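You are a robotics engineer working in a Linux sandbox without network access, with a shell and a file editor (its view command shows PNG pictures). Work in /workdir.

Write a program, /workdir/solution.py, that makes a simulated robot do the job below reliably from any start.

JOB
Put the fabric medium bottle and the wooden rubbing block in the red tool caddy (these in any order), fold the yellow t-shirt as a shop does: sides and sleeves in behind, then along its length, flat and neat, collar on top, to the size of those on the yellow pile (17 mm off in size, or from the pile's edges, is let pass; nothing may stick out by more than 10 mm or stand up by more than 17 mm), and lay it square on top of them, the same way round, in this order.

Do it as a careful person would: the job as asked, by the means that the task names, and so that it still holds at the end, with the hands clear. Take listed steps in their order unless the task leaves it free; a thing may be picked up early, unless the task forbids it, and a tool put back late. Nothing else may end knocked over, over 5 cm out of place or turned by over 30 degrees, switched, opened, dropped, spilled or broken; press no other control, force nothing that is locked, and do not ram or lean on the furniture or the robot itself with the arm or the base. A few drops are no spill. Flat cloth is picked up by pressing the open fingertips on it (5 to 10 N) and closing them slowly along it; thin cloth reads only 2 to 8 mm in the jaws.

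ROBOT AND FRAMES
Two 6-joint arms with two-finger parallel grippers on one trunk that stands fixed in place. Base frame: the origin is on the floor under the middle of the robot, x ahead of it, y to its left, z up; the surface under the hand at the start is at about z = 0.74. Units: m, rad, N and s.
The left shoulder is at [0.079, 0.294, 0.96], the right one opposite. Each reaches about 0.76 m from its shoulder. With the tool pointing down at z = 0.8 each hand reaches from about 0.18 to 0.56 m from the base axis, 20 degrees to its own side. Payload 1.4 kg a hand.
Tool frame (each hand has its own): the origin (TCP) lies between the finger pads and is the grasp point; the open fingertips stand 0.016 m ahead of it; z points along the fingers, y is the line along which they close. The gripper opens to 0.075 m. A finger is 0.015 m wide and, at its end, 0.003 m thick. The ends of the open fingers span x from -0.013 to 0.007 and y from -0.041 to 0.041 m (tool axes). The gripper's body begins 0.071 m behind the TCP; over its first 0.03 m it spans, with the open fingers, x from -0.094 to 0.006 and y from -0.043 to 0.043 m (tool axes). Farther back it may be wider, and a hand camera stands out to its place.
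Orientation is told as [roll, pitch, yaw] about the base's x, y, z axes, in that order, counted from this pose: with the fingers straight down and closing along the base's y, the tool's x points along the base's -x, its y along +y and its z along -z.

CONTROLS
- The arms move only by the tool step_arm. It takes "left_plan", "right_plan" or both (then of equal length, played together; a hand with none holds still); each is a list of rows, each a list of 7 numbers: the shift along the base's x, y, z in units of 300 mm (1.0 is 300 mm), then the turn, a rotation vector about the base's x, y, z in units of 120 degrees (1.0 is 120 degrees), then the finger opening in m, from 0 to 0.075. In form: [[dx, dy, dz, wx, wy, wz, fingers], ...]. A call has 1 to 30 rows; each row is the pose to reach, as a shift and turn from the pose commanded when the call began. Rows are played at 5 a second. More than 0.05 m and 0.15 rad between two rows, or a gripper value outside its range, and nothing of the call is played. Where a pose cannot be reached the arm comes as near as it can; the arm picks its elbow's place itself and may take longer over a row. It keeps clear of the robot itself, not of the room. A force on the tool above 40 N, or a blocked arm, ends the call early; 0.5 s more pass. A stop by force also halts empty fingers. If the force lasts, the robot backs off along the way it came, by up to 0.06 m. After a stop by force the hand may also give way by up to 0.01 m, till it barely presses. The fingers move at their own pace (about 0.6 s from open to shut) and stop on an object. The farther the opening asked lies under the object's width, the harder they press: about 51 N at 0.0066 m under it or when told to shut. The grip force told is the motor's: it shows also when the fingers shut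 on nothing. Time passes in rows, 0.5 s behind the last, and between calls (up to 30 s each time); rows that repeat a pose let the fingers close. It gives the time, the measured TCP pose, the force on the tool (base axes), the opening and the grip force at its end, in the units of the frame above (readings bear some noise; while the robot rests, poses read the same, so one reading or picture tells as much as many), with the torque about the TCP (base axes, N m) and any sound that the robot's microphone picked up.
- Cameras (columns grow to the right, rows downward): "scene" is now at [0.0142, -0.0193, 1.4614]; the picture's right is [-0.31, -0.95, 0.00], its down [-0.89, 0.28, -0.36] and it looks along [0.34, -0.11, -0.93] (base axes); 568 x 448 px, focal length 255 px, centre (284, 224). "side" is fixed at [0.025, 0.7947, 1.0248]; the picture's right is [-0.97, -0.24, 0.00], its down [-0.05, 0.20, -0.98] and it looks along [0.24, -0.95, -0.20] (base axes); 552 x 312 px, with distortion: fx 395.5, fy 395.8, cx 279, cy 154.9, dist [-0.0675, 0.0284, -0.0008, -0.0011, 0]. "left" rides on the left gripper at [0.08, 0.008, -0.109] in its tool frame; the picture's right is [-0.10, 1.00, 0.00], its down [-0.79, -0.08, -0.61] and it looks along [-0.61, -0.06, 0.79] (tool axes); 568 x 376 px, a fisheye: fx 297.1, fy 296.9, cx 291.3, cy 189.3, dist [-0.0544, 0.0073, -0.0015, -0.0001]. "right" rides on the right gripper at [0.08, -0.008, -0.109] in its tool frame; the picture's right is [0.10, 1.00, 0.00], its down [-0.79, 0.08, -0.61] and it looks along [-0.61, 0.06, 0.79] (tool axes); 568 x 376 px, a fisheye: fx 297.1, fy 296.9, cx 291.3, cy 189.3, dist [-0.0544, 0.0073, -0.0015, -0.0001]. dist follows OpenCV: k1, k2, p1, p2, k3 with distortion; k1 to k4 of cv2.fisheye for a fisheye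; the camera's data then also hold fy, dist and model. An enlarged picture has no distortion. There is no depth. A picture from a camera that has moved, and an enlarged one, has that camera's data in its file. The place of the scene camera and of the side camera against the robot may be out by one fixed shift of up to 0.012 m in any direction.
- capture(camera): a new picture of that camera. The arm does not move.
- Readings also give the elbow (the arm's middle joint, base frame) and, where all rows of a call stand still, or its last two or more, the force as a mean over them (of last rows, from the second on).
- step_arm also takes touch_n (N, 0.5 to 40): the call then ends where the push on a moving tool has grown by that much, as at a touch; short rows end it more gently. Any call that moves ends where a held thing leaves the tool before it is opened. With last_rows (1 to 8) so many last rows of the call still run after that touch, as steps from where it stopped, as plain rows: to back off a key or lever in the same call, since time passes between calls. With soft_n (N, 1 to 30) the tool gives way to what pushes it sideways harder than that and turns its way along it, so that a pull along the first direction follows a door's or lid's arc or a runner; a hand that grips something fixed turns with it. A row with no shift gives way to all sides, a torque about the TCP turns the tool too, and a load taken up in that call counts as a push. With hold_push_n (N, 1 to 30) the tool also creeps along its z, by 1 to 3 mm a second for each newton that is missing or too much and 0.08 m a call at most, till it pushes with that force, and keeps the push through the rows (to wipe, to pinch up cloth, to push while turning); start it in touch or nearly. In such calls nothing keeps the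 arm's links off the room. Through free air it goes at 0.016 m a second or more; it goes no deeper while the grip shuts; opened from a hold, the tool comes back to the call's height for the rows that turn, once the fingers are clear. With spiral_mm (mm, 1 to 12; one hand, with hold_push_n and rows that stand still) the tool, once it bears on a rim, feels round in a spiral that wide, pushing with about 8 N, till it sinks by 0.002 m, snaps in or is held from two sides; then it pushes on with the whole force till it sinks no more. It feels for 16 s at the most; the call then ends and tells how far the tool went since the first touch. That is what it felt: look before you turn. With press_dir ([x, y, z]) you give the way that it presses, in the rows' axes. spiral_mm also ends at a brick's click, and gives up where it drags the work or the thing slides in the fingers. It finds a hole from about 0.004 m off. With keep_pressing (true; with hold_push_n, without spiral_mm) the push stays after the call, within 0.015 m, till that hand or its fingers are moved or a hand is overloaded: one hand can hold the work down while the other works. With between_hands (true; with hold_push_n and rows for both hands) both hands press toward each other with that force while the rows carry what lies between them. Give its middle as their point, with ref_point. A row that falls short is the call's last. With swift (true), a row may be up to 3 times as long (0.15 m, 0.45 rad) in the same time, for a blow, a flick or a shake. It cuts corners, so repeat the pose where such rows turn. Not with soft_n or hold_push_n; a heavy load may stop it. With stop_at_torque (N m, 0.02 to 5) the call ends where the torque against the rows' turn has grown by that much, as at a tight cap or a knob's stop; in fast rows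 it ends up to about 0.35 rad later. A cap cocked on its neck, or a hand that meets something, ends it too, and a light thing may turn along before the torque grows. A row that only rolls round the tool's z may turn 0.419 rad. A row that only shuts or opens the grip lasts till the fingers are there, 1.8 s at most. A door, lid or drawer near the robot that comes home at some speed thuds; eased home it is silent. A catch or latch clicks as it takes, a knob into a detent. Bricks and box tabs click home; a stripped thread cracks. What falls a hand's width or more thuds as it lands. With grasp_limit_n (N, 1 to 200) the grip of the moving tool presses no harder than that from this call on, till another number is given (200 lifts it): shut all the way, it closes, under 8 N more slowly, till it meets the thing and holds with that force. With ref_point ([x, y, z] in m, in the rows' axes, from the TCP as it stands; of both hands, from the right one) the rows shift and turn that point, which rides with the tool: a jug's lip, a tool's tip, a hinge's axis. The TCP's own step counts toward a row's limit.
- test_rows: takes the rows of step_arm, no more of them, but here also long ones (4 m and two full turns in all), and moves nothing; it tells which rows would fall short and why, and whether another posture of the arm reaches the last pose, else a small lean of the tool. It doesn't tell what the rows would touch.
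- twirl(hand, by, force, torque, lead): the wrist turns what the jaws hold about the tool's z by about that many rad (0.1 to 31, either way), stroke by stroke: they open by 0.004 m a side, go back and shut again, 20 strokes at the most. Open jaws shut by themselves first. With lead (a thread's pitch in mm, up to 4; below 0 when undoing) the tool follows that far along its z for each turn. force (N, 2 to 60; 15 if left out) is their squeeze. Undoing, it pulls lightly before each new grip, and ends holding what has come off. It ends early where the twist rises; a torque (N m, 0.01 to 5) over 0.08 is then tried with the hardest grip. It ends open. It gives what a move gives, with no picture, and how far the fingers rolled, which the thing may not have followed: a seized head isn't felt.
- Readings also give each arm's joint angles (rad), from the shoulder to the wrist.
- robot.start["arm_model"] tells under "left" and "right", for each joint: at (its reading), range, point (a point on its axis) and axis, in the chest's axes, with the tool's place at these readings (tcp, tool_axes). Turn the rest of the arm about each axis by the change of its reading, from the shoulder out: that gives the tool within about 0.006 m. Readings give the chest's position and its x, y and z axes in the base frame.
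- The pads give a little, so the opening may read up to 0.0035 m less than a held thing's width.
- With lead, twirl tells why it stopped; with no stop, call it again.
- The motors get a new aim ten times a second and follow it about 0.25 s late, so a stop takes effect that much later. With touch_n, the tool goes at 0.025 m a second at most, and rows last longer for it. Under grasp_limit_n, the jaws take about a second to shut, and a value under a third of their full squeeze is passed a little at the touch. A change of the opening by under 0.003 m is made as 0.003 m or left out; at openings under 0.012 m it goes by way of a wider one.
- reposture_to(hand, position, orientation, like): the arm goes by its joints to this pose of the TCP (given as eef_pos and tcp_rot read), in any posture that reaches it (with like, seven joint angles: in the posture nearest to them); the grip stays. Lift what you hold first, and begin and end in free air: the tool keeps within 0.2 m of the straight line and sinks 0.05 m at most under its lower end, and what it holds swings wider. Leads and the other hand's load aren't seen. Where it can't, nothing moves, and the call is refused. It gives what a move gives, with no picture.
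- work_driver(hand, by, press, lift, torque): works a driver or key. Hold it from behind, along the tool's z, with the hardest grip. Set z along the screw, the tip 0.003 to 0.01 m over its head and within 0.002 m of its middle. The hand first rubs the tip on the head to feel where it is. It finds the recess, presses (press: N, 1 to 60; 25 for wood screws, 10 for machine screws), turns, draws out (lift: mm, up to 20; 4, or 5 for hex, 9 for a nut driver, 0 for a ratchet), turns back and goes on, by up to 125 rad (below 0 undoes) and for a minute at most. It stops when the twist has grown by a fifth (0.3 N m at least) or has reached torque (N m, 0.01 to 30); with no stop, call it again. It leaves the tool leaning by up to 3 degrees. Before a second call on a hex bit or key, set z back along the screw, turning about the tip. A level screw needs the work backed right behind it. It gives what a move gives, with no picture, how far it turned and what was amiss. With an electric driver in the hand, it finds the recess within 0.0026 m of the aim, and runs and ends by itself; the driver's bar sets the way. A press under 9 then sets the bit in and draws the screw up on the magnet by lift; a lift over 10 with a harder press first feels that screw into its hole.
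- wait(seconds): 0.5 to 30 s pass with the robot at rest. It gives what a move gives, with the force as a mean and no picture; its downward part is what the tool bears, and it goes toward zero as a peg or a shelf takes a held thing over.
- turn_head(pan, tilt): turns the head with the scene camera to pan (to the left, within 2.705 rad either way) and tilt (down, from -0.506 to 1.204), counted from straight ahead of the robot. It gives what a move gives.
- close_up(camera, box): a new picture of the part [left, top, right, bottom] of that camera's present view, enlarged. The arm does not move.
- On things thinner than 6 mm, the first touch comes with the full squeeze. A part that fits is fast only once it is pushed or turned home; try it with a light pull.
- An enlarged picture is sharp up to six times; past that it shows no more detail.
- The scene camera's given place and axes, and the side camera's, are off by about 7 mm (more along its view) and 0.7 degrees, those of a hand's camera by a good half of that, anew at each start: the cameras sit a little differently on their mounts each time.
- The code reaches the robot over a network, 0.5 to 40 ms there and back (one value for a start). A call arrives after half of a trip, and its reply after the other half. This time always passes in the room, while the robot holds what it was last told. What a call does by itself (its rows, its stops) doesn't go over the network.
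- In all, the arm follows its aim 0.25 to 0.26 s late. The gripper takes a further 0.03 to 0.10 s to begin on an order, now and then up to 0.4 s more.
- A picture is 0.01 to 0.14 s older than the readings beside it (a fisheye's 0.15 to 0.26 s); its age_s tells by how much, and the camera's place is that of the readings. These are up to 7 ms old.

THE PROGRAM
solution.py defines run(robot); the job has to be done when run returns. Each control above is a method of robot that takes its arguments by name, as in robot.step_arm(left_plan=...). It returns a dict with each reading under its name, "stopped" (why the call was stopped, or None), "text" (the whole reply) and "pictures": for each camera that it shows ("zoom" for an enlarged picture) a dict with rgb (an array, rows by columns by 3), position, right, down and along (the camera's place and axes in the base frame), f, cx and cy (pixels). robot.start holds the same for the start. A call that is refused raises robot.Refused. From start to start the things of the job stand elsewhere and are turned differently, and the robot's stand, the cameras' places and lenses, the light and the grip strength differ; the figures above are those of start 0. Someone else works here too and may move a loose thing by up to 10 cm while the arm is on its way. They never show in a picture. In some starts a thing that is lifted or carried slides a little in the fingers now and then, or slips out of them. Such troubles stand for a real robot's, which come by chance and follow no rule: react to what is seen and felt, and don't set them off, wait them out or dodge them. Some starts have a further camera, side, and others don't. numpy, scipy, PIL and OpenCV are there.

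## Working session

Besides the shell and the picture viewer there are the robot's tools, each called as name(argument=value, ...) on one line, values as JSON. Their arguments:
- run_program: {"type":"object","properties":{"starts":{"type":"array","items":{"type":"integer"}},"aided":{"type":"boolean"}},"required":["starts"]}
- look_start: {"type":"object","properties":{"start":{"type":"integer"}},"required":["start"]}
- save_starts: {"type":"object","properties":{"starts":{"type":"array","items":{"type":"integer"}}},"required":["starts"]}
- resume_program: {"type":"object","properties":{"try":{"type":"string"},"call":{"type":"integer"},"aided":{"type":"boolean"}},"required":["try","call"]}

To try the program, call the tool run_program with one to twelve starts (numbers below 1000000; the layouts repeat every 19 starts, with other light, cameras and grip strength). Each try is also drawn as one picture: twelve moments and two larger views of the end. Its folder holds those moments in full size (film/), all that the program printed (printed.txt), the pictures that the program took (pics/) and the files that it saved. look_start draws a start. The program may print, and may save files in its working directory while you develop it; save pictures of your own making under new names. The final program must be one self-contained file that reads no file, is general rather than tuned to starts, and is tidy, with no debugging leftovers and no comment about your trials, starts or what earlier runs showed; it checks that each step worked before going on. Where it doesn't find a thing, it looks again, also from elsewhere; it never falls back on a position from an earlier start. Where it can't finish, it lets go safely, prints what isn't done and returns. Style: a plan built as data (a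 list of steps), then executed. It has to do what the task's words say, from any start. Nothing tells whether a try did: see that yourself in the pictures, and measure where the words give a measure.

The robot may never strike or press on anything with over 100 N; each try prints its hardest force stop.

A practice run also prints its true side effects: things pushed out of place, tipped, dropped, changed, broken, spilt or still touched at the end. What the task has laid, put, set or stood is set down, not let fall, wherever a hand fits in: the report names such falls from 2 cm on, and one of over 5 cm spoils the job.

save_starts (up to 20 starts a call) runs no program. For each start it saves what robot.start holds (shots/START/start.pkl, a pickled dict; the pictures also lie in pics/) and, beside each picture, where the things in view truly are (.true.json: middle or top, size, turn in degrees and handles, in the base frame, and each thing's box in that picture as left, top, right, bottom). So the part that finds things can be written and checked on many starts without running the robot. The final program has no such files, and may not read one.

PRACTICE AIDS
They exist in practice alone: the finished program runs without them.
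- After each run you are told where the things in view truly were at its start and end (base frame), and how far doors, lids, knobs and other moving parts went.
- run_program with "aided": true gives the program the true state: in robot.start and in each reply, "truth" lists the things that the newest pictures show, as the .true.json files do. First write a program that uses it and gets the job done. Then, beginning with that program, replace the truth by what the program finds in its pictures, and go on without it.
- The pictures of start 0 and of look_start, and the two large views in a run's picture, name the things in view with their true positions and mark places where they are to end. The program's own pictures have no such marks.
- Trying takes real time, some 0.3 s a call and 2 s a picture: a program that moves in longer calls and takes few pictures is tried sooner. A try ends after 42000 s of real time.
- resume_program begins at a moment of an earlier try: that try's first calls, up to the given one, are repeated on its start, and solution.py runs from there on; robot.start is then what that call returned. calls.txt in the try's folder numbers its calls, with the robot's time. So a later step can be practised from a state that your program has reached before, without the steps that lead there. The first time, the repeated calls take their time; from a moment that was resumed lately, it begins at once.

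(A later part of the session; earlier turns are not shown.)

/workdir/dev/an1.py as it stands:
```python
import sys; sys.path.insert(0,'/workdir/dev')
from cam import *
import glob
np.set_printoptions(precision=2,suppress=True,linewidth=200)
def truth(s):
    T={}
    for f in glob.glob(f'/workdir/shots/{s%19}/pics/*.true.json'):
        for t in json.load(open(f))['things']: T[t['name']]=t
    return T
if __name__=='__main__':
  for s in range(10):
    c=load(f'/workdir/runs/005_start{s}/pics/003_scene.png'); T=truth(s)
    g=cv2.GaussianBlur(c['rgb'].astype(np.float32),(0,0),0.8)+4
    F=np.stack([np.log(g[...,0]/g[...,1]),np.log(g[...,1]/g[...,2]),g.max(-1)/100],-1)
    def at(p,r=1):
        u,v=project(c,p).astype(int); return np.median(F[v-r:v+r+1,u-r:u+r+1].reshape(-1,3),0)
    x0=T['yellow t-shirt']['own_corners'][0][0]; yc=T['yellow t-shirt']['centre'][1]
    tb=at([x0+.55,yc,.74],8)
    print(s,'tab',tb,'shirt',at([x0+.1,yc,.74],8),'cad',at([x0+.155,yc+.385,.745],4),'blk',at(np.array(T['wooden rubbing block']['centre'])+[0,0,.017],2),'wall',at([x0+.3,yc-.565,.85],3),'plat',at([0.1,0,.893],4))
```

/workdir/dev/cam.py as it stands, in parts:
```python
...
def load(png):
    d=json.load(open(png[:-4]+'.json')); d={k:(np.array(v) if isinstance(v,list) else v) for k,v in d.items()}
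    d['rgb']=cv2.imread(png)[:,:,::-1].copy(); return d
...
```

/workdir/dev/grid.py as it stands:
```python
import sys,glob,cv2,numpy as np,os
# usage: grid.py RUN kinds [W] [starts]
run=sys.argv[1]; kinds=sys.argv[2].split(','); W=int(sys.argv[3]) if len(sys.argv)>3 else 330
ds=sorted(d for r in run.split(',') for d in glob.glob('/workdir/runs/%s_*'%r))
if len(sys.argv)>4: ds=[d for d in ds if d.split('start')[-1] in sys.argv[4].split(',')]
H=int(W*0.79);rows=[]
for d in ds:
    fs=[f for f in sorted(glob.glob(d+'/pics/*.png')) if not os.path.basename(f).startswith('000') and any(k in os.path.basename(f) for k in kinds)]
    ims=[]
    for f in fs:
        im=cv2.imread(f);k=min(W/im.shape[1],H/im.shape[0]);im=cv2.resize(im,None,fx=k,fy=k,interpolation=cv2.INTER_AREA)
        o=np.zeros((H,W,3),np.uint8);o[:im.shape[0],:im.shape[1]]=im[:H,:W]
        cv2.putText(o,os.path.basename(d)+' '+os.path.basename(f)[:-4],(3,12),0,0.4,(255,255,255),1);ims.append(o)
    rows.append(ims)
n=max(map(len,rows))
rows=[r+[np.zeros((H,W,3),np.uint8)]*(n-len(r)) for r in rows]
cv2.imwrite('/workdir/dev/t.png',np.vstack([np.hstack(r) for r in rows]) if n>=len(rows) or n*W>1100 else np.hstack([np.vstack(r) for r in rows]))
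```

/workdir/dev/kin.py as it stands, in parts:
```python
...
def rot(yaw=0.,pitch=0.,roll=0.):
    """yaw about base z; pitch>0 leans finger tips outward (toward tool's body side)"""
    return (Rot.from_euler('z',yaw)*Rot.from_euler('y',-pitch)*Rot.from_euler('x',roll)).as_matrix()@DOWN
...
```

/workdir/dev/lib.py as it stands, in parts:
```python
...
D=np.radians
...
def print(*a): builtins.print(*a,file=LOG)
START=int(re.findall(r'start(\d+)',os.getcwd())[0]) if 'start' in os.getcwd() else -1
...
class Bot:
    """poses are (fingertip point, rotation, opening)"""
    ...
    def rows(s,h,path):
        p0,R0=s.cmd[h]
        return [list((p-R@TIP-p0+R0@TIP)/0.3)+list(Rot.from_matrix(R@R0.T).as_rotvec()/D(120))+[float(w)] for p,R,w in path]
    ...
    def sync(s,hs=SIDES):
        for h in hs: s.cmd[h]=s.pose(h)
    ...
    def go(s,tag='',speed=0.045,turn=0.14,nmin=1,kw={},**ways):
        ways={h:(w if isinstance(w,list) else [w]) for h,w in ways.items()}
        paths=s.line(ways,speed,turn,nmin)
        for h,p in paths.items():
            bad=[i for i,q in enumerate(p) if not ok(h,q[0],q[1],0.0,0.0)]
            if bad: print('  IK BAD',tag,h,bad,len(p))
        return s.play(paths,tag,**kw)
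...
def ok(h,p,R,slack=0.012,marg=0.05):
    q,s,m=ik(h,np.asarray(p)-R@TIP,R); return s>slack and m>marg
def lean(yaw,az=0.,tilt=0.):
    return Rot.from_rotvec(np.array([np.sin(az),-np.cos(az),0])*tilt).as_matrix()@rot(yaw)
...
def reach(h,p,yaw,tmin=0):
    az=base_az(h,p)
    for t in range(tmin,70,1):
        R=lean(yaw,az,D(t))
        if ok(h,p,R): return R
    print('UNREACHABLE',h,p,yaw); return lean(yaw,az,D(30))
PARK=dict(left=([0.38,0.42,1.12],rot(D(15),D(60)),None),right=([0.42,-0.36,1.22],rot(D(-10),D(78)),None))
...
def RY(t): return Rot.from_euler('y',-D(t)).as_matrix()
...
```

```bash
cd /workdir && python3 dev/grid.py 007 zoom 400 10,0,2 && cp dev/t.png dev/m_a.png && python3 dev/grid.py 005 004_zoom,005_zoom 300 0,1,2,3,4,5 && cp dev/t.png dev/m_b.png; cat runs/007_start10/solution.py; cat runs/007_start10/log.txt | cut -c1-170 | tail -70
```

```text
import sys; sys.path.insert(0,'/workdir/dev')
from lib import *
from lib import print
P0=dict(left=(0.10,0.09),right=(0.32,-0.09))
P1=dict(left=(0.08,0.10),right=(0.33,-0.11))
P2=dict(left=(0.12,0.08),right=(0.31,-0.08))
EXP={4:dict(pts=P0,rows=1),23:dict(pts=P1,rows=3),2:dict(pts=P0,rows=1),21:dict(pts=P2,rows=3),0:dict(pts=P0,rows=1),10:dict(pts=P1,rows=3)}
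def run(robot):
    b=Bot(robot); e=EXP[START]
    begin(b); clear_things(b)
    sh=b.shirt(); x0,yc=sh['own_corners'][0][0],sh['centre'][1]
    box=[x0-0.06,x0+0.5,yc-0.35,yc+0.35]
    spin(b,e['pts'],np.array([max(x0+0.17,0.43),yc+0.035]))
    look(b,box)
    o,u,v=frame(b)
    hw=0.094
    A=o+0.014*u-hw*v; B=o+0.408*u-hw*v
    xe=max(x0+0.005,0.29); ym=(A[1]+B[1])/2
    side_fold(b,A,B,np.array([xe,ym+0.197]),np.array([xe,ym-0.197]),np.array([-1.,0]),rows=e['rows'],roll=(0,30,20,0),snap=True)
    look(b,box)
    t=b.shirt(); c=np.array(t['own_corners'])[:,:2]; n=np.array(t['neck'][:2])
    d=n-c[0]; u=rz(np.arctan2(0.167,0.434))@d/np.linalg.norm(d); v=np.array([-u[1],u[0]]); o=c[0]-0.167*v
    A=o+0.014*u+hw*v; B=o+0.408*u+hw*v
    side_fold(b,A,B,A-v*0.008,B-v*0.008,v,H=0.175,back=0.165,rows=e['rows'],roll=(0,0,0,0),snap=True)
    look(b,box)
grip t=10.5 rt=26 l p=[0.3304 0.0133 0.7827] e=[0 1 2] re=[ 0.1 -0.2  0.2] F=[0.6, -0.4, 4.0] w=0.0384 g=23.1
carry t=13.5 rt=37 l p=[0.3469 0.2226 0.799 ] e=[-4  3  2] re=[0.8 1.  0.3] F=[0.2, -0.5, 1.8] w=0.0384 g=21.6
set t=15.0 rt=43 l p=[0.3496 0.2211 0.7841] e=[-1  2  0] re=[0.6 0.4 0.1] F=[-5.1, 1.5, -0.2] w=0.0384 g=21.5
    ["stopped in row 5 (left hand): the force on the tool changed by as much as was asked; the commanded pose now lies on the row's line, as far along as the tool got"]
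open t=16.0 rt=46 l p=[0.3492 0.2215 0.7836] e=[-2  2  0] re=[0.6 0.3 0.2] F=[4.7, -1.0, -1.9] w=0.0564 g=0.1
up t=17.1 rt=49 l p=[0.3572 0.2192 0.876 ] e=[ 6  0 -4] re=[ 0.1 -1.3  0.1] F=[0.9, 0.0, -2.1] w=0.0564 g=0.0
over t=18.6 rt=52 l p=[0.4386 0.0115 0.8439] e=[ 6 -2  0] re=[-0.9 -1.9 -2. ] F=[-6.6, 4.6, -0.6] w=0.0624 g=0.2
in t=20.0 rt=62 l p=[0.4287 0.0096 0.7536] e=[-4 -4  5] re=[-1.3  1.  -0.3] F=[-1.1, 0.3, 0.4] w=0.0624 g=0.8
grip t=22.1 rt=85 l p=[0.4332 0.0116 0.7506] e=[ 0 -2  2] re=[-0.3  0.  -0.3] F=[-3.5, 1.0, 1.7] w=0.0336 g=21.8
carry t=25.0 rt=97 l p=[0.433  0.1956 0.7682] e=[-3  1  3] re=[0.3 0.8 0.6] F=[-0.7, 0.4, 1.8] w=0.0336 g=22.3
set t=26.3 rt=102 l p=[0.4369 0.1944 0.759 ] e=[ 1 -1  0] re=[ 0.1 -0.1  0.4] F=[6.8, -1.8, -2.7] w=0.0336 g=21.7
    ["stopped in row 4 (left hand): the force on the tool changed by as much as was asked; the commanded pose now lies on the row's line, as far along as the tool got"]
open t=27.7 rt=106 l p=[0.4372 0.1945 0.7586] e=[1 0 0] re=[ 0.  -0.1  0.5] F=[0.8, 1.0, 0.1] w=0.0555 g=0.1
up t=28.6 rt=109 l p=[0.4435 0.1933 0.8439] e=[ 8 -2 -4] re=[-0.3 -1.6  0.4] F=[1.5, 0.1, -3.1] w=0.0555 g=0.0
lim t=29.7 rt=111 l p=[0.4373 0.1949 0.8466] e=[ 1  0 -1] re=[ 0.  -0.1  0.4] F=[5.2, -1.6, -1.9] w=0.0 g=43.6
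hover t=32.7 rt=126 l p=[ 0.3184 -0.0864  0.7587] e=[-5  3  6] re=[ 0.7  0.9 -0.6] F=[-0.2, -0.4, 2.8] w=0.0 g=44.1
hover t=32.7 rt=126 r p=[ 0.563  -0.2997  0.7512] e=[-10   0  -2] re=[-0.3  1.8 -1.1] F=[-12.2, -0.7, 2.0] w=0.0 g=40.0
press t=34.6 rt=175 l p=[ 0.3208 -0.0909  0.7451] e=[-2 -1 -8] re=[-0.2  0.3 -0.5] F=[-1.4, 1.0, 7.9] w=0.0 g=43.8
press t=34.6 rt=175 r p=[ 0.5684 -0.3002  0.7418] e=[ -4   0 -11] re=[-0.4  0.7 -1. ] F=[-7.3, -0.5, 7.9] w=0.0 g=40.5
spin t=39.6 rt=313 l p=[ 0.5225 -0.0033  0.7468] e=[-8  7  8] re=[1.5 1.3 1.2] F=[3.2, -2.4, 9.6] w=0.0 g=44.2
spin t=39.6 rt=313 r p=[ 0.3256 -0.2587  0.743 ] e=[6 1 7] re=[ 1.1 -0.9  0.1] F=[4.1, -4.0, 12.1] w=0.0 g=40.1
away t=43.4 rt=338 l p=[0.3821 0.4239 1.1233] e=[2 4 3] re=[ 1.9 -0.4  0.2] F=[0.9, -0.3, -3.8] w=0.0 g=44.2
away t=43.4 rt=338 r p=[ 0.414  -0.3638  1.2173] e=[-6 -4 -3] re=[ 1.6  1.7 -2.3] F=[-3.2, 0.5, -3.5] w=0.0 g=39.5
SHIRT {'centre': [0.429, -0.157, 0.742], 'own_corners': [[0.57, 0.089, 0.742], [0.24, 0.052, 0.742], [0.192, -0.301, 0.741], [0.689, -0.231, 0.741]], 'neck': [0.453, -0.3
pitch left 0
pitch right 0
hover t=47.2 rt=347 l p=[0.3063 0.0468 0.756 ] e=[-7  1  2] re=[1.9 1.6 1.9] F=[-0.1, 0.0, 2.6] w=0.03 g=0.0
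hover t=47.2 rt=347 r p=[ 0.3519 -0.3418  0.7612] e=[-5  4  7] re=[-1.1  0.3  1.8] F=[0.4, 0.0, 1.7] w=0.03 g=0.0
fix t=47.9 rt=356 l p=[0.3135 0.0455 0.747 ] e=[-7  0 -2] re=[1.9 1.7 1.9] F=[3.7, -3.7, -2.5] w=0.03 g=0.0
fix t=47.9 rt=356 r p=[ 0.3615 -0.3467  0.7496] e=[-1  2  6] re=[-1.6 -0.9  2. ] F=[-3.9, 1.6, 2.3] w=0.03 g=0.1
fix t=48.6 rt=372 l p=[0.3154 0.0434 0.7492] e=[-4 -3 -4] re=[1.3 1.3 1.8] F=[3.5, -4.1, -2.9] w=0.03 g=0.0
fix t=48.6 rt=372 r p=[ 0.3622 -0.3469  0.7501] e=[4 1 5] re=[-2.  -2.   1.9] F=[-1.2, 2.0, 0.3] w=0.03 g=0.0
press t=50.4 rt=413 l p=[0.3153 0.0433 0.7436] e=[-4 -3 -9] re=[1.2 1.2 1.8] F=[-2.1, 2.2, 12.5] w=0.03 g=0.0
press t=50.4 rt=413 r p=[ 0.3608 -0.3452  0.7439] e=[ 2  3 -1] re=[-0.8 -1.6  1.6] F=[0.1, -0.6, 10.7] w=0.03 g=0.0
close t=52.3 rt=477 l p=[0.3161 0.0439 0.7436] e=[-4 -2  6] re=[1.4 1.  1.6] F=[-4.1, 2.8, 8.7] w=0.0021 g=56.7
close t=52.3 rt=477 r p=[ 0.3637 -0.344   0.7438] e=[5 4 6] re=[-0.6 -2.2  1.4] F=[2.3, -1.3, 7.9] w=0.0024 g=56.5
lift t=55.1 rt=553 l p=[0.475  0.0434 0.9392] e=[-5 -8 -3] re=[-1.1  1.8  1.9] F=[1.5, -1.6, -3.7] w=0.0021 g=57.2
lift t=55.1 rt=553 r p=[ 0.478  -0.3478  0.9398] e=[-2  3 -2] re=[-1.9 -0.   1.2] F=[0.4, -0.9, -3.4] w=0.0021 g=57.0
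lay t=58.1 rt=628 l p=[0.2929 0.0463 0.7531] e=[ 3 -5  3] re=[ 0.5 -1.1  1.4] F=[-3.1, 4.2, 1.2] w=0.0018 g=56.6
lay t=58.1 rt=628 r p=[ 0.3003 -0.346   0.754 ] e=[10  5  4] re=[-0.6 -3.3  1. ] F=[-2.5, 0.8, 1.0] w=0.0021 g=57.4
open t=58.8 rt=648 l p=[0.281  0.0485 0.7508] e=[-1 -3  1] re=[1.  0.8 0.9] F=[4.2, -4.1, -2.9] w=0.0219 g=0.1
open t=58.8 rt=648 r p=[ 0.2873 -0.3464  0.7523] e=[5 4 2] re=[-0.8 -1.6  1. ] F=[3.9, -0.5, -3.7] w=0.0222 g=0.2
off t=59.5 rt=664 l p=[0.2743 0.0459 0.7787] e=[ 0 -5 -1] re=[0.4 0.4 0.8] F=[0.9, -0.4, -2.6] w=0.0219 g=0.0
off t=59.5 rt=664 r p=[ 0.2835 -0.3479  0.7809] e=[10  3  1] re=[-1.4 -2.7  1. ] F=[0.0, 1.4, -2.6] w=0.0222 g=0.1
away t=63.4 rt=675 l p=[0.3744 0.4165 1.1176] e=[-6 -3 -2] re=[-1.2  1.7 -0.1] F=[-1.5, -1.8, -2.7] w=0.0219 g=0.1
away t=63.4 rt=675 r p=[ 0.4204 -0.3587  1.2175] e=[ 0  1 -2] re=[-0.1 -0.1  0.7] F=[-2.8, 1.4, -4.7] w=0.0222 g=0.2
SHIRT {'centre': [0.407, -0.165, 0.744], 'own_corners': [[0.546, 0.067, 0.742], [0.33, 0.063, 0.741], [0.429, -0.273, 0.741], [0.629, -0.28, 0.742]], 'neck': [0.375, -0.3
pitch left 0
pitch right 0
hover t=67.4 rt=686 l p=[0.4697 0.0546 0.7614] e=[-3  1  7] re=[-0.6  1.6  1.2] F=[-1.5, 0.8, 1.4] w=0.03 g=0.0
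hover t=67.4 rt=686 r p=[ 0.4667 -0.339   0.762 ] e=[-2  1  8] re=[-1.4  0.4  1.6] F=[-0.5, -0.4, 2.5] w=0.0303 g=0.0
fix t=68.1 rt=694 l p=[0.4755 0.0518 0.751 ] e=[-1 -1  7] re=[-1.3  1.3  1.4] F=[-1.2, 1.0, 3.1] w=0.03 g=0.1
fix t=68.1 rt=694 r p=[ 0.4718 -0.3418  0.7496] e=[0 0 7] re=[-1.7 -0.5  1.6] F=[-0.3, -0.7, 1.8] w=0.0303 g=0.1
fix t=68.8 rt=712 l p=[0.476  0.052  0.7494] e=[ 3 -3  6] re=[-1.6  0.8  1.3] F=[-4.1, 3.1, 2.2] w=0.03 g=0.1
fix t=68.8 rt=712 r p=[ 0.4733 -0.3406  0.7506] e=[ 5 -1  6] re=[-1.8 -1.4  1.7] F=[-7.4, 1.5, 2.7] w=0.0303 g=0.2
press t=70.6 rt=756 l p=[0.4763 0.0546 0.7433] e=[3 0 0] re=[-0.7  0.3  1.3] F=[2.7, -2.6, 9.8] w=0.03 g=0.1
press t=70.6 rt=756 r p=[ 0.4714 -0.3387  0.7439] e=[ 3  1 -1] re=[-1.1 -0.9  1.5] F=[-3.7, -0.4, 10.8] w=0.03 g=0.1
close t=81.5 rt=1047 l p=[0.478  0.0549 0.7434] e=[5 0 6] re=[-0.3 -0.   1. ] F=[-3.5, 0.7, 8.7] w=0.0039 g=17.7
close t=81.5 rt=1047 r p=[ 0.4747 -0.3378  0.7439] e=[6 2 6] re=[-0.8 -1.7  1.2] F=[2.8, -2.9, 9.6] w=0.0036 g=19.3
lift t=84.3 rt=1114 l p=[0.3063 0.0555 0.9136] e=[ 6 -4 -3] re=[-1.6  0.   0.1] F=[5.0, -4.7, 0.2] w=0.0039 g=18.1
lift t=84.3 rt=1114 r p=[ 0.3035 -0.3412  0.9172] e=[7 1 0] re=[-0.8 -1.7  0.3] F=[3.8, -0.2, 1.0] w=0.0036 g=18.0
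lay t=86.9 rt=1198 l p=[0.4708 0.0554 0.7506] e=[ 6 -2  1] re=[-1.5 -0.3  1.5] F=[-8.0, 4.5, 1.1] w=0.0039 g=17.9
lay t=86.9 rt=1198 r p=[ 0.4615 -0.3404  0.7519] e=[0 4 2] re=[-0.5 -0.8  1.5] F=[-4.8, 2.0, 2.4] w=0.0036 g=18.9
open t=88.1 rt=1229 l p=[0.4756 0.0574 0.7492] e=[ 3  0 -1] re=[-0.9  0.5  1.2] F=[4.4, -3.4, 0.7] w=0.0219 g=0.0
open t=88.1 rt=1229 r p=[ 0.4729 -0.3419  0.7518] e=[4 2 2] re=[-0.7 -1.2  1.5] F=[-8.0, 0.8, 1.8] w=0.0216 g=0.0
off t=88.8 rt=1247 l p=[0.49   0.052  0.7805] e=[ 9 -6  1] re=[-2.  -1.2  1.2] F=[-9.4, 6.2, 1.2] w=0.0219 g=0.2
off t=88.8 rt=1247 r p=[ 0.4837 -0.3428  0.7774] e=[ 7  2 -3] re=[-0.8 -1.7  1.4] F=[1.4, -0.4, -3.5] w=0.0216 g=0.0
away t=92.6 rt=1258 l p=[0.3802 0.4219 1.1136] e=[ 0  2 -6] re=[ 0.2  0.1 -0.1] F=[0.0, -0.3, -2.8] w=0.0219 g=0.1
away t=92.6 rt=1258 r p=[ 0.4209 -0.3614  1.2138] e=[ 1 -1 -6] re=[ 0.2  0.  -0.6] F=[-1.0, 0.1, -2.1] w=0.0216 g=0.1
SHIRT {'centre': [0.38, -0.164, 0.747], 'own_corners': [[0.423, 0.066, 0.742], [0.342, 0.062, 0.741], [0.431, -0.273, 0.741], [0.33, -0.275, 0.746]], 'neck': [0.373, -0.3
```

View /workdir/dev/m_a.png

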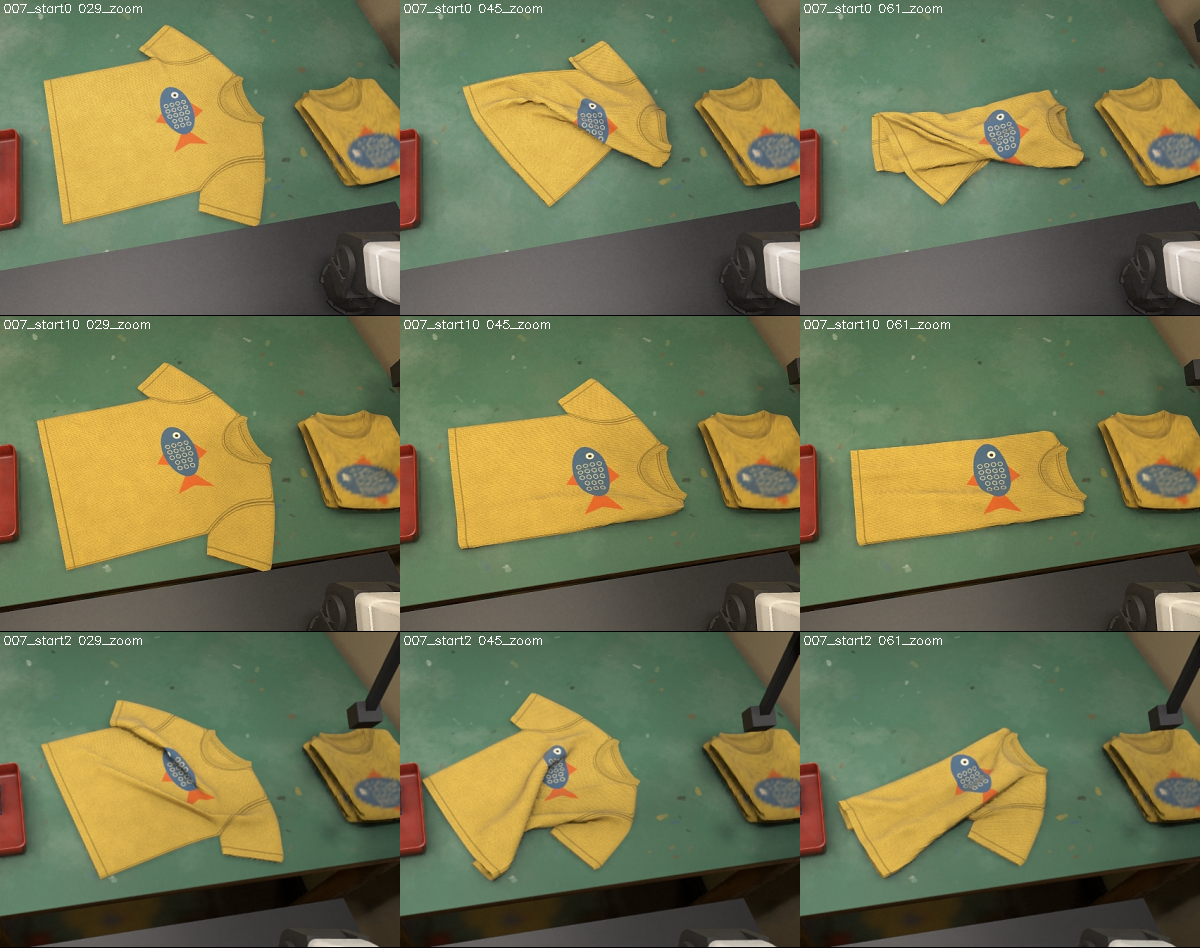

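View /workdir/dev/m_b.png

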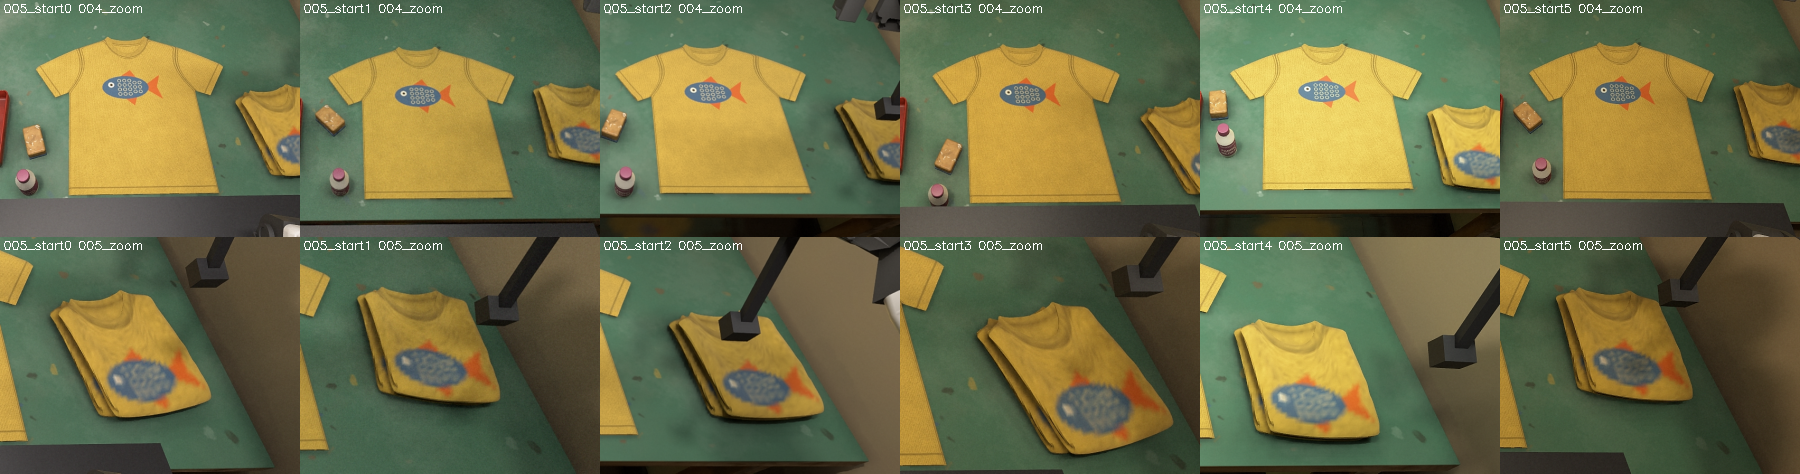

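```bash
cd /workdir && cat dev/an4.py | head -60; python3 - <<'E'
import json,glob
for s in range(19):
    T={}
    for f in sorted(glob.glob(f'shots/{s}/pics/*.true.json')):
        d=json.load(open(f))
        for t in (d if isinstance(d,list) else d.get('things',d)):
            n=t['name']
            if 'folded' in n: n='pile' if t['centre'][2]>0.76 else 'pile0'
            T[n]=t
    sh=T['yellow t-shirt']
    g=lambda n:(T[n]['centre'][:2],T[n].get('yaw')) if n in T else None
    print(s,sh['own_corners'][0][0],sh['centre'][1],'pile',g('pile'),'cad',g('red tool caddy'),'bot',g('fabric medium bottle'),'blk',g('wooden rubbing block'))
print(T['red tool caddy'],T.get('pile'),T['yellow t-shirt'])
E
```

```text
from an1 import *
from see import *
np.set_printoptions(precision=4)
def calib(s,f=None):
    v=View(load(f or f'/workdir/runs/005_start{s}/pics/004_zoom.png')); T=truth(s)['yellow t-shirt']
    o=np.array([T['own_corners'][0][0],T['centre'][1]]); e=v.cloth_edges()
    e=e[np.abs(outline_distance(v.ground(e,CLOTH_Z)-o,full(HALF)))<0.03][::3]
    x,fit,sd=register(v,e,lift(dense(full(HALF)+o),CLOTH_Z),v.position,(0.008,0.012),1.0)
    return x,o
def top(v,x0,x1,y0,y1,z,res=0.001,img=None):
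    X,Y=np.meshgrid(np.arange(x1,x0,-res),np.arange(y1,y0,-res),indexing='ij')
    uv=(v.project(np.stack([X,Y,np.full_like(X,z)],-1))-0.5).astype(np.float32)
    return cv2.remap(v.rgb if img is None else img,uv[...,0],uv[...,1],cv2.INTER_LINEAR),np.stack([X,Y],-1)
def fish(v,z,box):
    m=((v.redness<-0.12)&(v.yellowness<0.0)).astype(np.uint8)*255
    m,P=top(v,*box,z,img=m); m=cv2.morphologyEx((m>127).astype(np.uint8),cv2.MORPH_CLOSE,np.ones((5,5)))
    n,l,st,_=cv2.connectedComponentsWithStats(m); k=1+st[1:,4].argmax()
    hull=cv2.convexHull(cv2.findNonZero((l==k).astype(np.uint8))); m=np.zeros_like(m); cv2.fillConvexPoly(m,hull,1)
    p=P[m>0]; w,V=np.linalg.eigh(np.cov(p.T)); a=V[:,0]*np.sign(V[0,0])
    return p.mean(0),np.degrees(np.arctan2(a[1],a[0])),4*np.sqrt(w)
if __name__=='__main__':
  PT={0:(.338,-.506,-80),4:(.444,-.469,-92),6:(.395,-.537,-95),3:(.321,-.572,-76),5:(.379,-.571,-94)}
  ims=[]
  for s in range(10):
    x,o=calib(s); L=lambda n:View(load(f'/workdir/runs/005_start{s}/pics/{n}.png')).moved(x[:3],x[3:])
    c,a,d=fish(L('004_zoom'),CLOTH_Z,(o[0],o[0]+.45,o[1]-.2,o[1]+.2))
    v=L('005_zoom'); c2,a2,d2=fish(v,0.78,(o[0]-.05,o[0]+.35,o[1]-.53,o[1]-.2))
    r=''
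    if s in PT: r=(rz(-np.radians(PT[s][2]+90))@(c2-PT[s][:2]),round(a2-PT[s][2]-90,1))
    print(s,c-o,round(a,1),d,'pile',c2-o,round(a2,1),d2,r)
    if s in PT:
        im,P=top(v,PT[s][0]-.16,PT[s][0]+.16,PT[s][1]-.15,PT[s][1]+.15,0.778); im=im.copy()
        B=np.array([[1,1],[1,-1],[-1,-1],[-1,1]])*[.1145,.0945]@rz(np.radians(PT[s][2]+90)).T
        cv2.polylines(im,[np.stack([150-B[:,1]*1000,160-B[:,0]*1000],-1).round().astype(int)],True,(255,255,255)); ims.append(im[:320,:300])
    if s==4:
        im,P=top(L('003_scene'),0.05,0.25,-0.1,0.1,0.893); g=im.mean((1,2)); print('platform edge',P[np.abs(np.diff(g)).argmax(),0,0])
  cv2.imwrite('t.png',np.hstack(ims)[:,:,::-1])
0 0.193 -0.14 pile None cad ([0.348, 0.245], -90.0) bot ([0.211, 0.114], -95.0) blk ([0.313, 0.108], -74.0)
1 0.243 -0.19 pile None cad ([0.398, 0.195], -90.0) bot ([0.267, 0.031], -107.0) blk ([0.437, 0.059], -46.0)
2 0.293 -0.29 pile None cad ([0.448, 0.095], -90.0) bot ([0.3, -0.044], -109.0) blk ([0.458, -0.025], -112.0)
3 0.193 -0.19 pile ([0.321, -0.572], -76.0) cad ([0.348, 0.195], -90.0) bot ([0.197, 0.044], -120.0) blk ([0.294, 0.024], -115.0)
4 0.343 -0.14 pile None cad ([0.498, 0.245], -90.0) bot ([0.442, 0.109], -67.0) blk ([0.563, 0.14], -83.0)
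5 0.193 -0.19 pile ([0.379, -0.571], -94.0) cad ([0.348, 0.195], -90.0) bot ([0.242, 0.024], -107.0) blk ([0.387, 0.066], -49.0)
6 0.243 -0.14 pile None cad ([0.398, 0.245], -90.0) bot ([0.325, 0.129], -53.0) blk ([0.465, 0.129], -59.0)
7 0.293 -0.19 pile None cad ([0.448, 0.195], -90.0) bot ([0.397, 0.075], -88.0) blk ([0.487, 0.021], -52.0)
8 0.293 -0.24 pile None cad ([0.448, 0.145], -90.0) bot ([0.376, 0.038], -61.0) blk ([0.529, 0.032], -89.0)
9 0.343 -0.19 pile None cad ([0.498, 0.195], -90.0) bot ([0.438, 0.046], -65.0) blk ([0.526, 0.044], -95.0)
10 0.243 -0.19 pile ([0.368, -0.542], -95.0) cad ([0.398, 0.195], -90.0) bot ([0.328, 0.014], -85.0) blk ([0.43, 0.013], -71.0)
11 0.243 -0.24 pile None cad ([0.398, 0.145], -90.0) bot ([0.247, -0.004], -87.0) blk ([0.406, 0.013], -63.0)
12 0.193 -0.24 pile None cad ([0.348, 0.145], -90.0) bot ([0.248, 0.003], -98.0) blk ([0.365, -0.035], -79.0)
13 0.343 -0.14 pile None cad ([0.498, 0.245], -90.0) bot ([0.375, 0.123], -67.0) blk ([0.545, 0.115], -69.0)
14 0.293 -0.29 pile None cad ([0.448, 0.095], -90.0) bot ([0.364, -0.038], -62.0) blk ([0.527, -0.011], -94.0)
15 0.243 -0.24 pile None cad ([0.398, 0.145], -90.0) bot ([0.348, 0.028], -97.0) blk ([0.374, -0.037], -98.0)
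16 0.293 -0.14 pile None cad ([0.448, 0.245], -90.0) bot ([0.33, 0.092], -56.0) blk ([0.419, 0.131], -87.0)
17 0.193 -0.24 pile None cad ([0.348, 0.145], -90.0) bot ([0.247, -0.006], -114.0) blk ([0.443, 0.043], -90.0)
18 0.193 -0.09 pile None cad ([0.348, 0.295], -90.0) bot ([0.271, 0.187], -87.0) blk ([0.315, 0.126], -94.0)
{'name': 'red tool caddy', 'centre': [0.348, 0.295, 0.76], 'size': [0.13, 0.19, 0.04], 'yaw': -90.0, 'tilt': 0, 'foot_top_z': [0.74, 0.78], 'box': [162, 205, 298, 272]} None {'name': 'yellow t-shirt', 'centre': [0.424, -0.09, 0.742], 'corners': [[0.193, 0.077, 0.742], [0.193, -0.256, 0.742], [0.539, -0.342, 0.743], [0.539, 0.162, 0.743]], 'top_z': 0.748, 'own_corners': [[0.193, 0.077, 0.742], [0.193, -0.256, 0.742], [0.539, -0.342, 0.743], [0.539, 0.162, 0.743]], 'lies_open': 1.0, 'neck': [0.627, -0.09, 0.742], 'box': [165, 150, 346, 208]}
```

```bash
cd /workdir && grep -h -B3 -A1 "\[['\"]" runs/011_*/log.txt | cut -c1-330 | head -50; grep -h RES runs/011_*/log.txt; grep SHIRT runs/007_start10/log.txt; python3 -c "
import pickle
d=pickle.load(open('shots/0/start.pkl','rb'))
print(d['arm_model']['right'])"
```

```text
up t=15.0 rt=225 r p=[ 0.6453 -0.0455  0.7844] e=[ 8  1 -5] re=[ 0.4 -1.5 -0.2] F=[2.3, 1.7, -2.5] w=0.0447 g=0.0
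hover t=16.7 rt=231 l p=[ 0.2744 -0.1383  0.7836] e=[-4 31 -1] re=[ 2.1  2.5 -0. ] F=[-3.8, 17.5, -3.3] w=0.0456 g=0.0
hover t=16.7 rt=231 r p=[ 0.6467 -0.2165  0.7844] e=[ 4 17 -1] re=[-0.1 -2.3 -1. ] F=[-2.5, -2.4, 0.8] w=0.0447 g=0.1
    ['left hand out of reach, approached as far as the arm can: row 5 (row 5: the arm would meet the other arm; short by 0.018 m and 0.017 rad)', 'right hand out of reach, approached as far as the arm can: row 5 (row 5: the arm would meet the other arm; short by 0.02 m and 0.017 rad)', 'the left forearm leant on something, up to
  IK BAD fix left [0] 1
fix t=17.4 rt=236 l p=[ 0.28   -0.1674  0.7557] e=[-2 33  1] re=[2.3 2.7 0. ] F=[-2.1, 15.0, -2.3] w=0.0456 g=0.1
fix t=17.4 rt=236 r p=[ 0.6412 -0.2348  0.754 ] e=[ 2 17  0] re=[-0.2 -1.7 -1.3] F=[-15.8, -3.7, 2.1] w=0.0447 g=0.1
    ['the left forearm leant on something, up to 12 N']
  IK BAD fix left [0] 1
fix t=18.2 rt=252 l p=[ 0.2808 -0.1744  0.7538] e=[ 1 28  2] re=[1.8 2.  0.1] F=[-1.0, 13.4, -1.5] w=0.0456 g=0.0
fix t=18.2 rt=252 r p=[ 0.6407 -0.2347  0.7507] e=[ 0 16 -2] re=[-0.1 -1.3 -0.7] F=[8.4, 0.4, 3.1] w=0.0447 g=0.0
    ['the right upper arm leant on something, up to 10 N']
  IK BAD press left [0, 1, 2, 3, 4, 5, 6] 7
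press t=20.2 rt=320 l p=[ 0.2788 -0.1816  0.7476] e=[-1 21 -4] re=[ 0.5  1.9 -0.4] F=[-2.5, 11.0, 3.0] w=0.0456 g=0.1
press t=20.2 rt=320 r p=[ 0.6412 -0.2334  0.7497] e=[ 1 17 -3] re=[-0.2 -1.5 -0.5] F=[-10.3, -2.4, 5.4] w=0.0444 g=0.0
    ['the right upper arm leant on something, up to 6 N']
  IK BAD close left [0] 1
close t=22.8 rt=389 l p=[ 0.2779 -0.1819  0.7468] e=[-2 21  5] re=[ 0.2  2.2 -0.2] F=[0.6, 8.6, 6.3] w=0.003 g=59.9
close t=22.8 rt=389 r p=[ 0.6438 -0.2305  0.7495] e=[ 3 20  6] re=[ 0.3 -1.8 -0.2] F=[-0.4, -0.3, 6.2] w=0.0027 g=60.1
    ['the left forearm leant on something, up to 11 N']
RES 0.045 3 1 (0.035, -0.03) 7 0.003 0.2 -0.08 | (0.4, -0.094) 25 0.0027 0.0 0.11
  IK BAD open left [0] 1
open t=24.3 rt=423 l p=[ 0.2783 -0.1825  0.7473] e=[-1 20  6] re=[ 0.   2.  -0.6] F=[0.9, 6.8, 3.2] w=0.0453 g=0.0
open t=24.3 rt=423 r p=[ 0.6461 -0.2322  0.7499] e=[ 5 18  6] re=[ 0.  -2.5 -0.3] F=[-13.0, -1.6, 6.4] w=0.0453 g=0.1
    ['the left forearm leant on something, up to 8 N']
  IK BAD up left [0] 1
up t=25.1 rt=434 l p=[ 0.2755 -0.1716  0.7551] e=[ -4  31 -26] re=[ 2.7  2.5 -0.3] F=[-3.5, 14.2, -5.3] w=0.0453 g=0.1
up t=25.1 rt=434 r p=[ 0.6498 -0.2302  0.7844] e=[ 9 20  0] re=[ 0.1 -2.9 -0.3] F=[-5.7, -0.1, -0.1] w=0.0453 g=0.1
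    ['left hand out of reach, approached as far as the arm can: row 1 (row 1: the arm would meet the other arm; short by 0.021 m and 0.0 rad)', 'the right upper arm leant on something, up to 10 N']
hover t=26.5 rt=453 l p=[ 0.259  -0.0706  0.7453] e=[ -2  24 -12] re=[1.5 1.5 0.4] F=[2.9, -1.1, 11.8] w=0.045 g=0.1
hover t=26.5 rt=453 r p=[ 0.6254 -0.1385  0.7578] e=[-3 21  1] re=[ 0.1 -0.2  0.9] F=[-0.5, -0.1, 2.2] w=0.0453 g=0.1
    ['the right upper arm leant on something, up to 9 N']
fix t=27.3 rt=467 l p=[ 0.2637 -0.0986  0.7481] e=[  1  20 -17] re=[-0.1  1.2 -0.6] F=[-2.9, 6.3, 2.3] w=0.0453 g=0.1
--
up t=17.9 rt=317 r p=[ 0.6426 -0.0452  0.778 ] e=[  6   1 -11] re=[ 0.3 -1.2 -0.1] F=[0.0, 0.0, -2.0] w=0.0445 g=0.0
hover t=19.5 rt=334 l p=[ 0.2732 -0.1453  0.7826] e=[-5 24 -2] re=[1.5 2.1 0. ] F=[-4.6, 16.2, -3.8] w=0.0455 g=0.0
hover t=19.5 rt=334 r p=[ 0.6475 -0.2282  0.7813] e=[ 5  6 -4] re=[-0.1 -2.1 -1.3] F=[-19.1, -2.7, 1.0] w=0.0445 g=0.0
    ['left hand out of reach, approached as far as the arm can: row 5 (row 5: the arm would meet the other arm; short by 0.014 m and 0.017 rad)', 'right hand out of reach, approached as far as the arm can: row 5 (row 5: the arm would meet the other arm; short by 0.009 m and 0.017 rad)', 'the left forearm leant on something, up t
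  IK BAD fix left [0] 1
fix t=20.2 rt=339 l p=[ 0.2781 -0.1649  0.7555] e=[-5 29  0] re=[2.5 2.7 0.1] F=[-1.9, 14.9, -1.8] w=0.0455 g=0.1
fix t=20.2 rt=339 r p=[ 0.6399 -0.2351  0.7516] e=[ 2  5 -5] re=[-0.2 -1.1 -1.2] F=[-7.8, -2.7, 2.9] w=0.0445 g=0.1
    ['the left forearm leant on something, up to 15 N']
  IK BAD fix left [0] 1
fix t=21.0 rt=357 l p=[ 0.2769 -0.1756  0.751 ] e=[-6 23 -2] re=[ 1.8  1.9 -0.2] F=[8.6, -12.5, -0.2] w=0.0455 g=0.0
fix t=21.0 rt=357 r p=[ 0.6401 -0.2335  0.7505] e=[-1  5 -8] re=[-0.2 -0.5 -0.5] F=[9.7, -0.9, 3.6] w=0.0445 g=0.1
    ['the left forearm leant on something, up to 8 N']
  IK BAD press left [0, 1, 2, 3, 4, 5, 6] 7
--
RES 0.045 6 1 (0.035, -0.03) 7 0.003 0.24 -0.11 | (0.4, -0.094) 25 0.0027 0.08 0.18
open t=25.6 rt=465 l p=[ 0.2762 -0.1822  0.7461] e=[-6 16  6] re=[0.1 2.9 0.4] F=[-4.2, 10.4, 8.3] w=0.0447 g=0.0
RES 0.03 6 0 (0.018, 0.12) 0 0.0017 -0.02 0.0 | (0.4, 0.094) 33 0.0029 -0.07 -0.05
RES 0.06 6 0 (0.018, 0.12) 0 0.0036 0.03 -0.14 | (0.4, 0.094) 33 0.0042 0.22 0.22
RES 0.045 11 0 (0.018, 0.12) 0 0.0031 0.08 -0.15 | (0.4, 0.094) 33 0.0037 -0.01 -0.15
RES 0.045 3 0 (0.018, 0.12) 0 0.0033 -0.01 0.06 | (0.4, 0.094) 38 0.0024 0.07 0.04
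RES 0.045 3 1 (0.035, -0.03) 7 0.003 0.2 -0.08 | (0.4, -0.094) 25 0.0027 0.0 0.11
RES 0.045 3 2 (0.018, 0.045) 0 0.003 -0.05 0.02 | (0.385, -0.02) 25 0.0039 0.02 0.1
RES 0.045 3 3 (0.035, 0.09) 0 0.003 0.03 0.08 | (0.37, 0.05) 27 0.0033 -0.01 0.09
RES 0.06 11 0 (0.018, 0.12) -25 0.0019 0.04 0.57 | (0.4, 0.094) 22 0.0041 -0.08 -0.29
RES 0.045 6 0 (0.018, 0.12) 0 0.0032 -0.01 -0.04 | (0.4, 0.094) 38 0.0045 0.06 0.1
RES 0.045 6 1 (0.035, -0.03) 7 0.003 0.24 -0.11 | (0.4, -0.094) 25 0.0027 0.08 0.18
RES 0.045 6 2 (0.018, 0.045) 0 0.004 -0.08 -0.12 | (0.385, -0.02) 25 0.005 0.01 0.04
RES 0.045 6 3 (0.035, 0.09) 0 0.0043 0.03 -0.05 | (0.37, 0.05) 27 0.0035 0.02 0.11
SHIRT {'centre': [0.429, -0.157, 0.742], 'own_corners': [[0.57, 0.089, 0.742], [0.24, 0.052, 0.742], [0.192, -0.301, 0.741], [0.689, -0.231, 0.741]], 'neck': [0.453, -0.356, 0.742], 'top_z': 0.747, 'lies_open': 1.0}
SHIRT {'centre': [0.407, -0.165, 0.744], 'own_corners': [[0.546, 0.067, 0.742], [0.33, 0.063, 0.741], [0.429, -0.273, 0.741], [0.629, -0.28, 0.742]], 'neck': [0.375, -0.365, 0.742], 'top_z': 0.761, 'lies_open': 0.81}
SHIRT {'centre': [0.38, -0.164, 0.747], 'own_corners': [[0.423, 0.066, 0.742], [0.342, 0.062, 0.741], [0.431, -0.273, 0.741], [0.33, -0.275, 0.746]], 'neck': [0.373, -0.363, 0.742], 'top_z': 0.762, 'lies_open': 0.54}
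{'at': [0.80477, 0.36914, 0.0, 1.40691, 1.35926, 1.57307, 0.79639], 'range': [[-2.58309, 3.01942], [-1.53589, 2.05949], [0.0, 0.0], [0.03491, 3.05433], [-1.53589, 1.53589], [0.03491, 3.10669], [-2.05949, 2.05949]], 'point': [[0.06, -0.3, -0.0409], [0.0738, -0.2856, 0.0], [0.0738, -0.2856, 0.0], [0.1399, -0.2169, 0.2462], [0.3147, -0.0353, 0.255], [0.3424, -0.0065, 0.1813], [0.3152, -0.0349, 0.1457]], 'axis': [[0.0, 0.0, 1.0], [-0.7206, 0.6933, 0.0], [0.0, 0.0, 0.0], [-0.7206, 0.6933, 0.0], [-0.7206, 0.6933, 0.0], [-0.6933, -0.7206, -0.0062], [0.0059, 0.0029, -1.0]], 'slides': [False, False, False, False, False, False, False], 'tcp': [0.272, -0.0348, 0.0145], 'tool_axes': [[-0.9999, -0.0083, -0.0059], [-0.0083, 1.0, 0.0029], [0.0059, 0.0029, -1.0]]}
```

View /workdir/runs/011_start25/film.png

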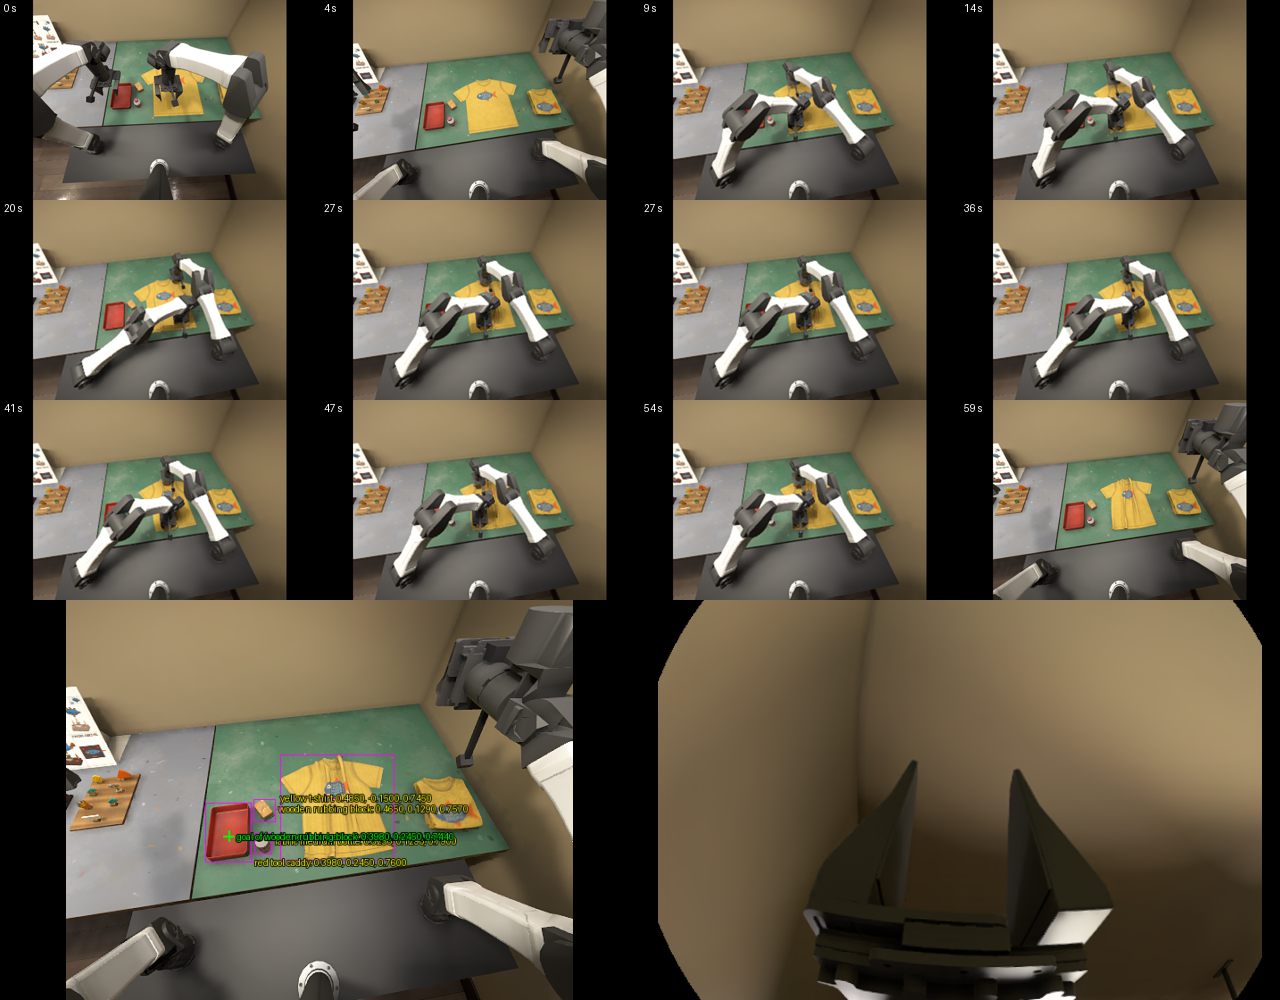

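```bash
cd /workdir && cat > solution.py <<'E'
import sys; sys.path.insert(0,'/workdir/dev')
from lib import *
from lib import print
import pickle
def run(robot):
    b=Bot(robot); b.go('park',**PARK); b.sync()
    rng=np.random.default_rng(START); out=[]
    for k in range(70):
        if START%2==0:
            z=rng.choice([0.745,0.78,0.85,0.92]); pr=np.array([rng.uniform(0.6,0.72),rng.uniform(-0.25,0.05),z])
            Rr=reach('right',pr,D(rng.uniform(-15,5)),tmin=int(rng.uniform(10,35)))
            Rl=lean(D(rng.uniform(-15,5)),D(rng.uniform(-100,-30)),D(rng.choice([0,0,10,20,30,40])))
            xl=pr[0]-0.385
            ys=pr[1]+np.linspace(0.14,-0.12,27)
        else:
            z=rng.choice([0.745,0.8,0.9,1.0]); pr=np.array([rng.uniform(0.28,0.55),rng.uniform(-0.42,-0.1),z])
            t=rng.uniform(0,40); a=rng.uniform(-15,15); f=rng.choice([0,0,20])
            Rr=RY(f)@rot(D(90+a),D(t)); Rl=RY(f)@rot(D(-90+a),D(t+rng.uniform(0,25)))
            xl=pr[0]-0.15*np.sin(D(a))
            ys=pr[1]+np.linspace(0.30,0.04,27)
        if not ok('right',pr,Rr): continue
        L=[(np.array([xl,y,z]),Rl,0.0) for y in ys]
        L=[(np.array([0.4,0.3,0.9]),rot(0,D(20)),0.0)]+L
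        R=[(pr,Rr,0.0)]*len(L)
        try: r=robot.test_rows(left_plan=b.rows('left',L),right_plan=b.rows('right',R))
        except robot.Refused as e: print('REF',e); continue
        out.append((L,R,r['text'])); print(k,r['text'][:600])
    pickle.dump(out,open('probe.pkl','wb'))
E
```

```text
(no output)
```

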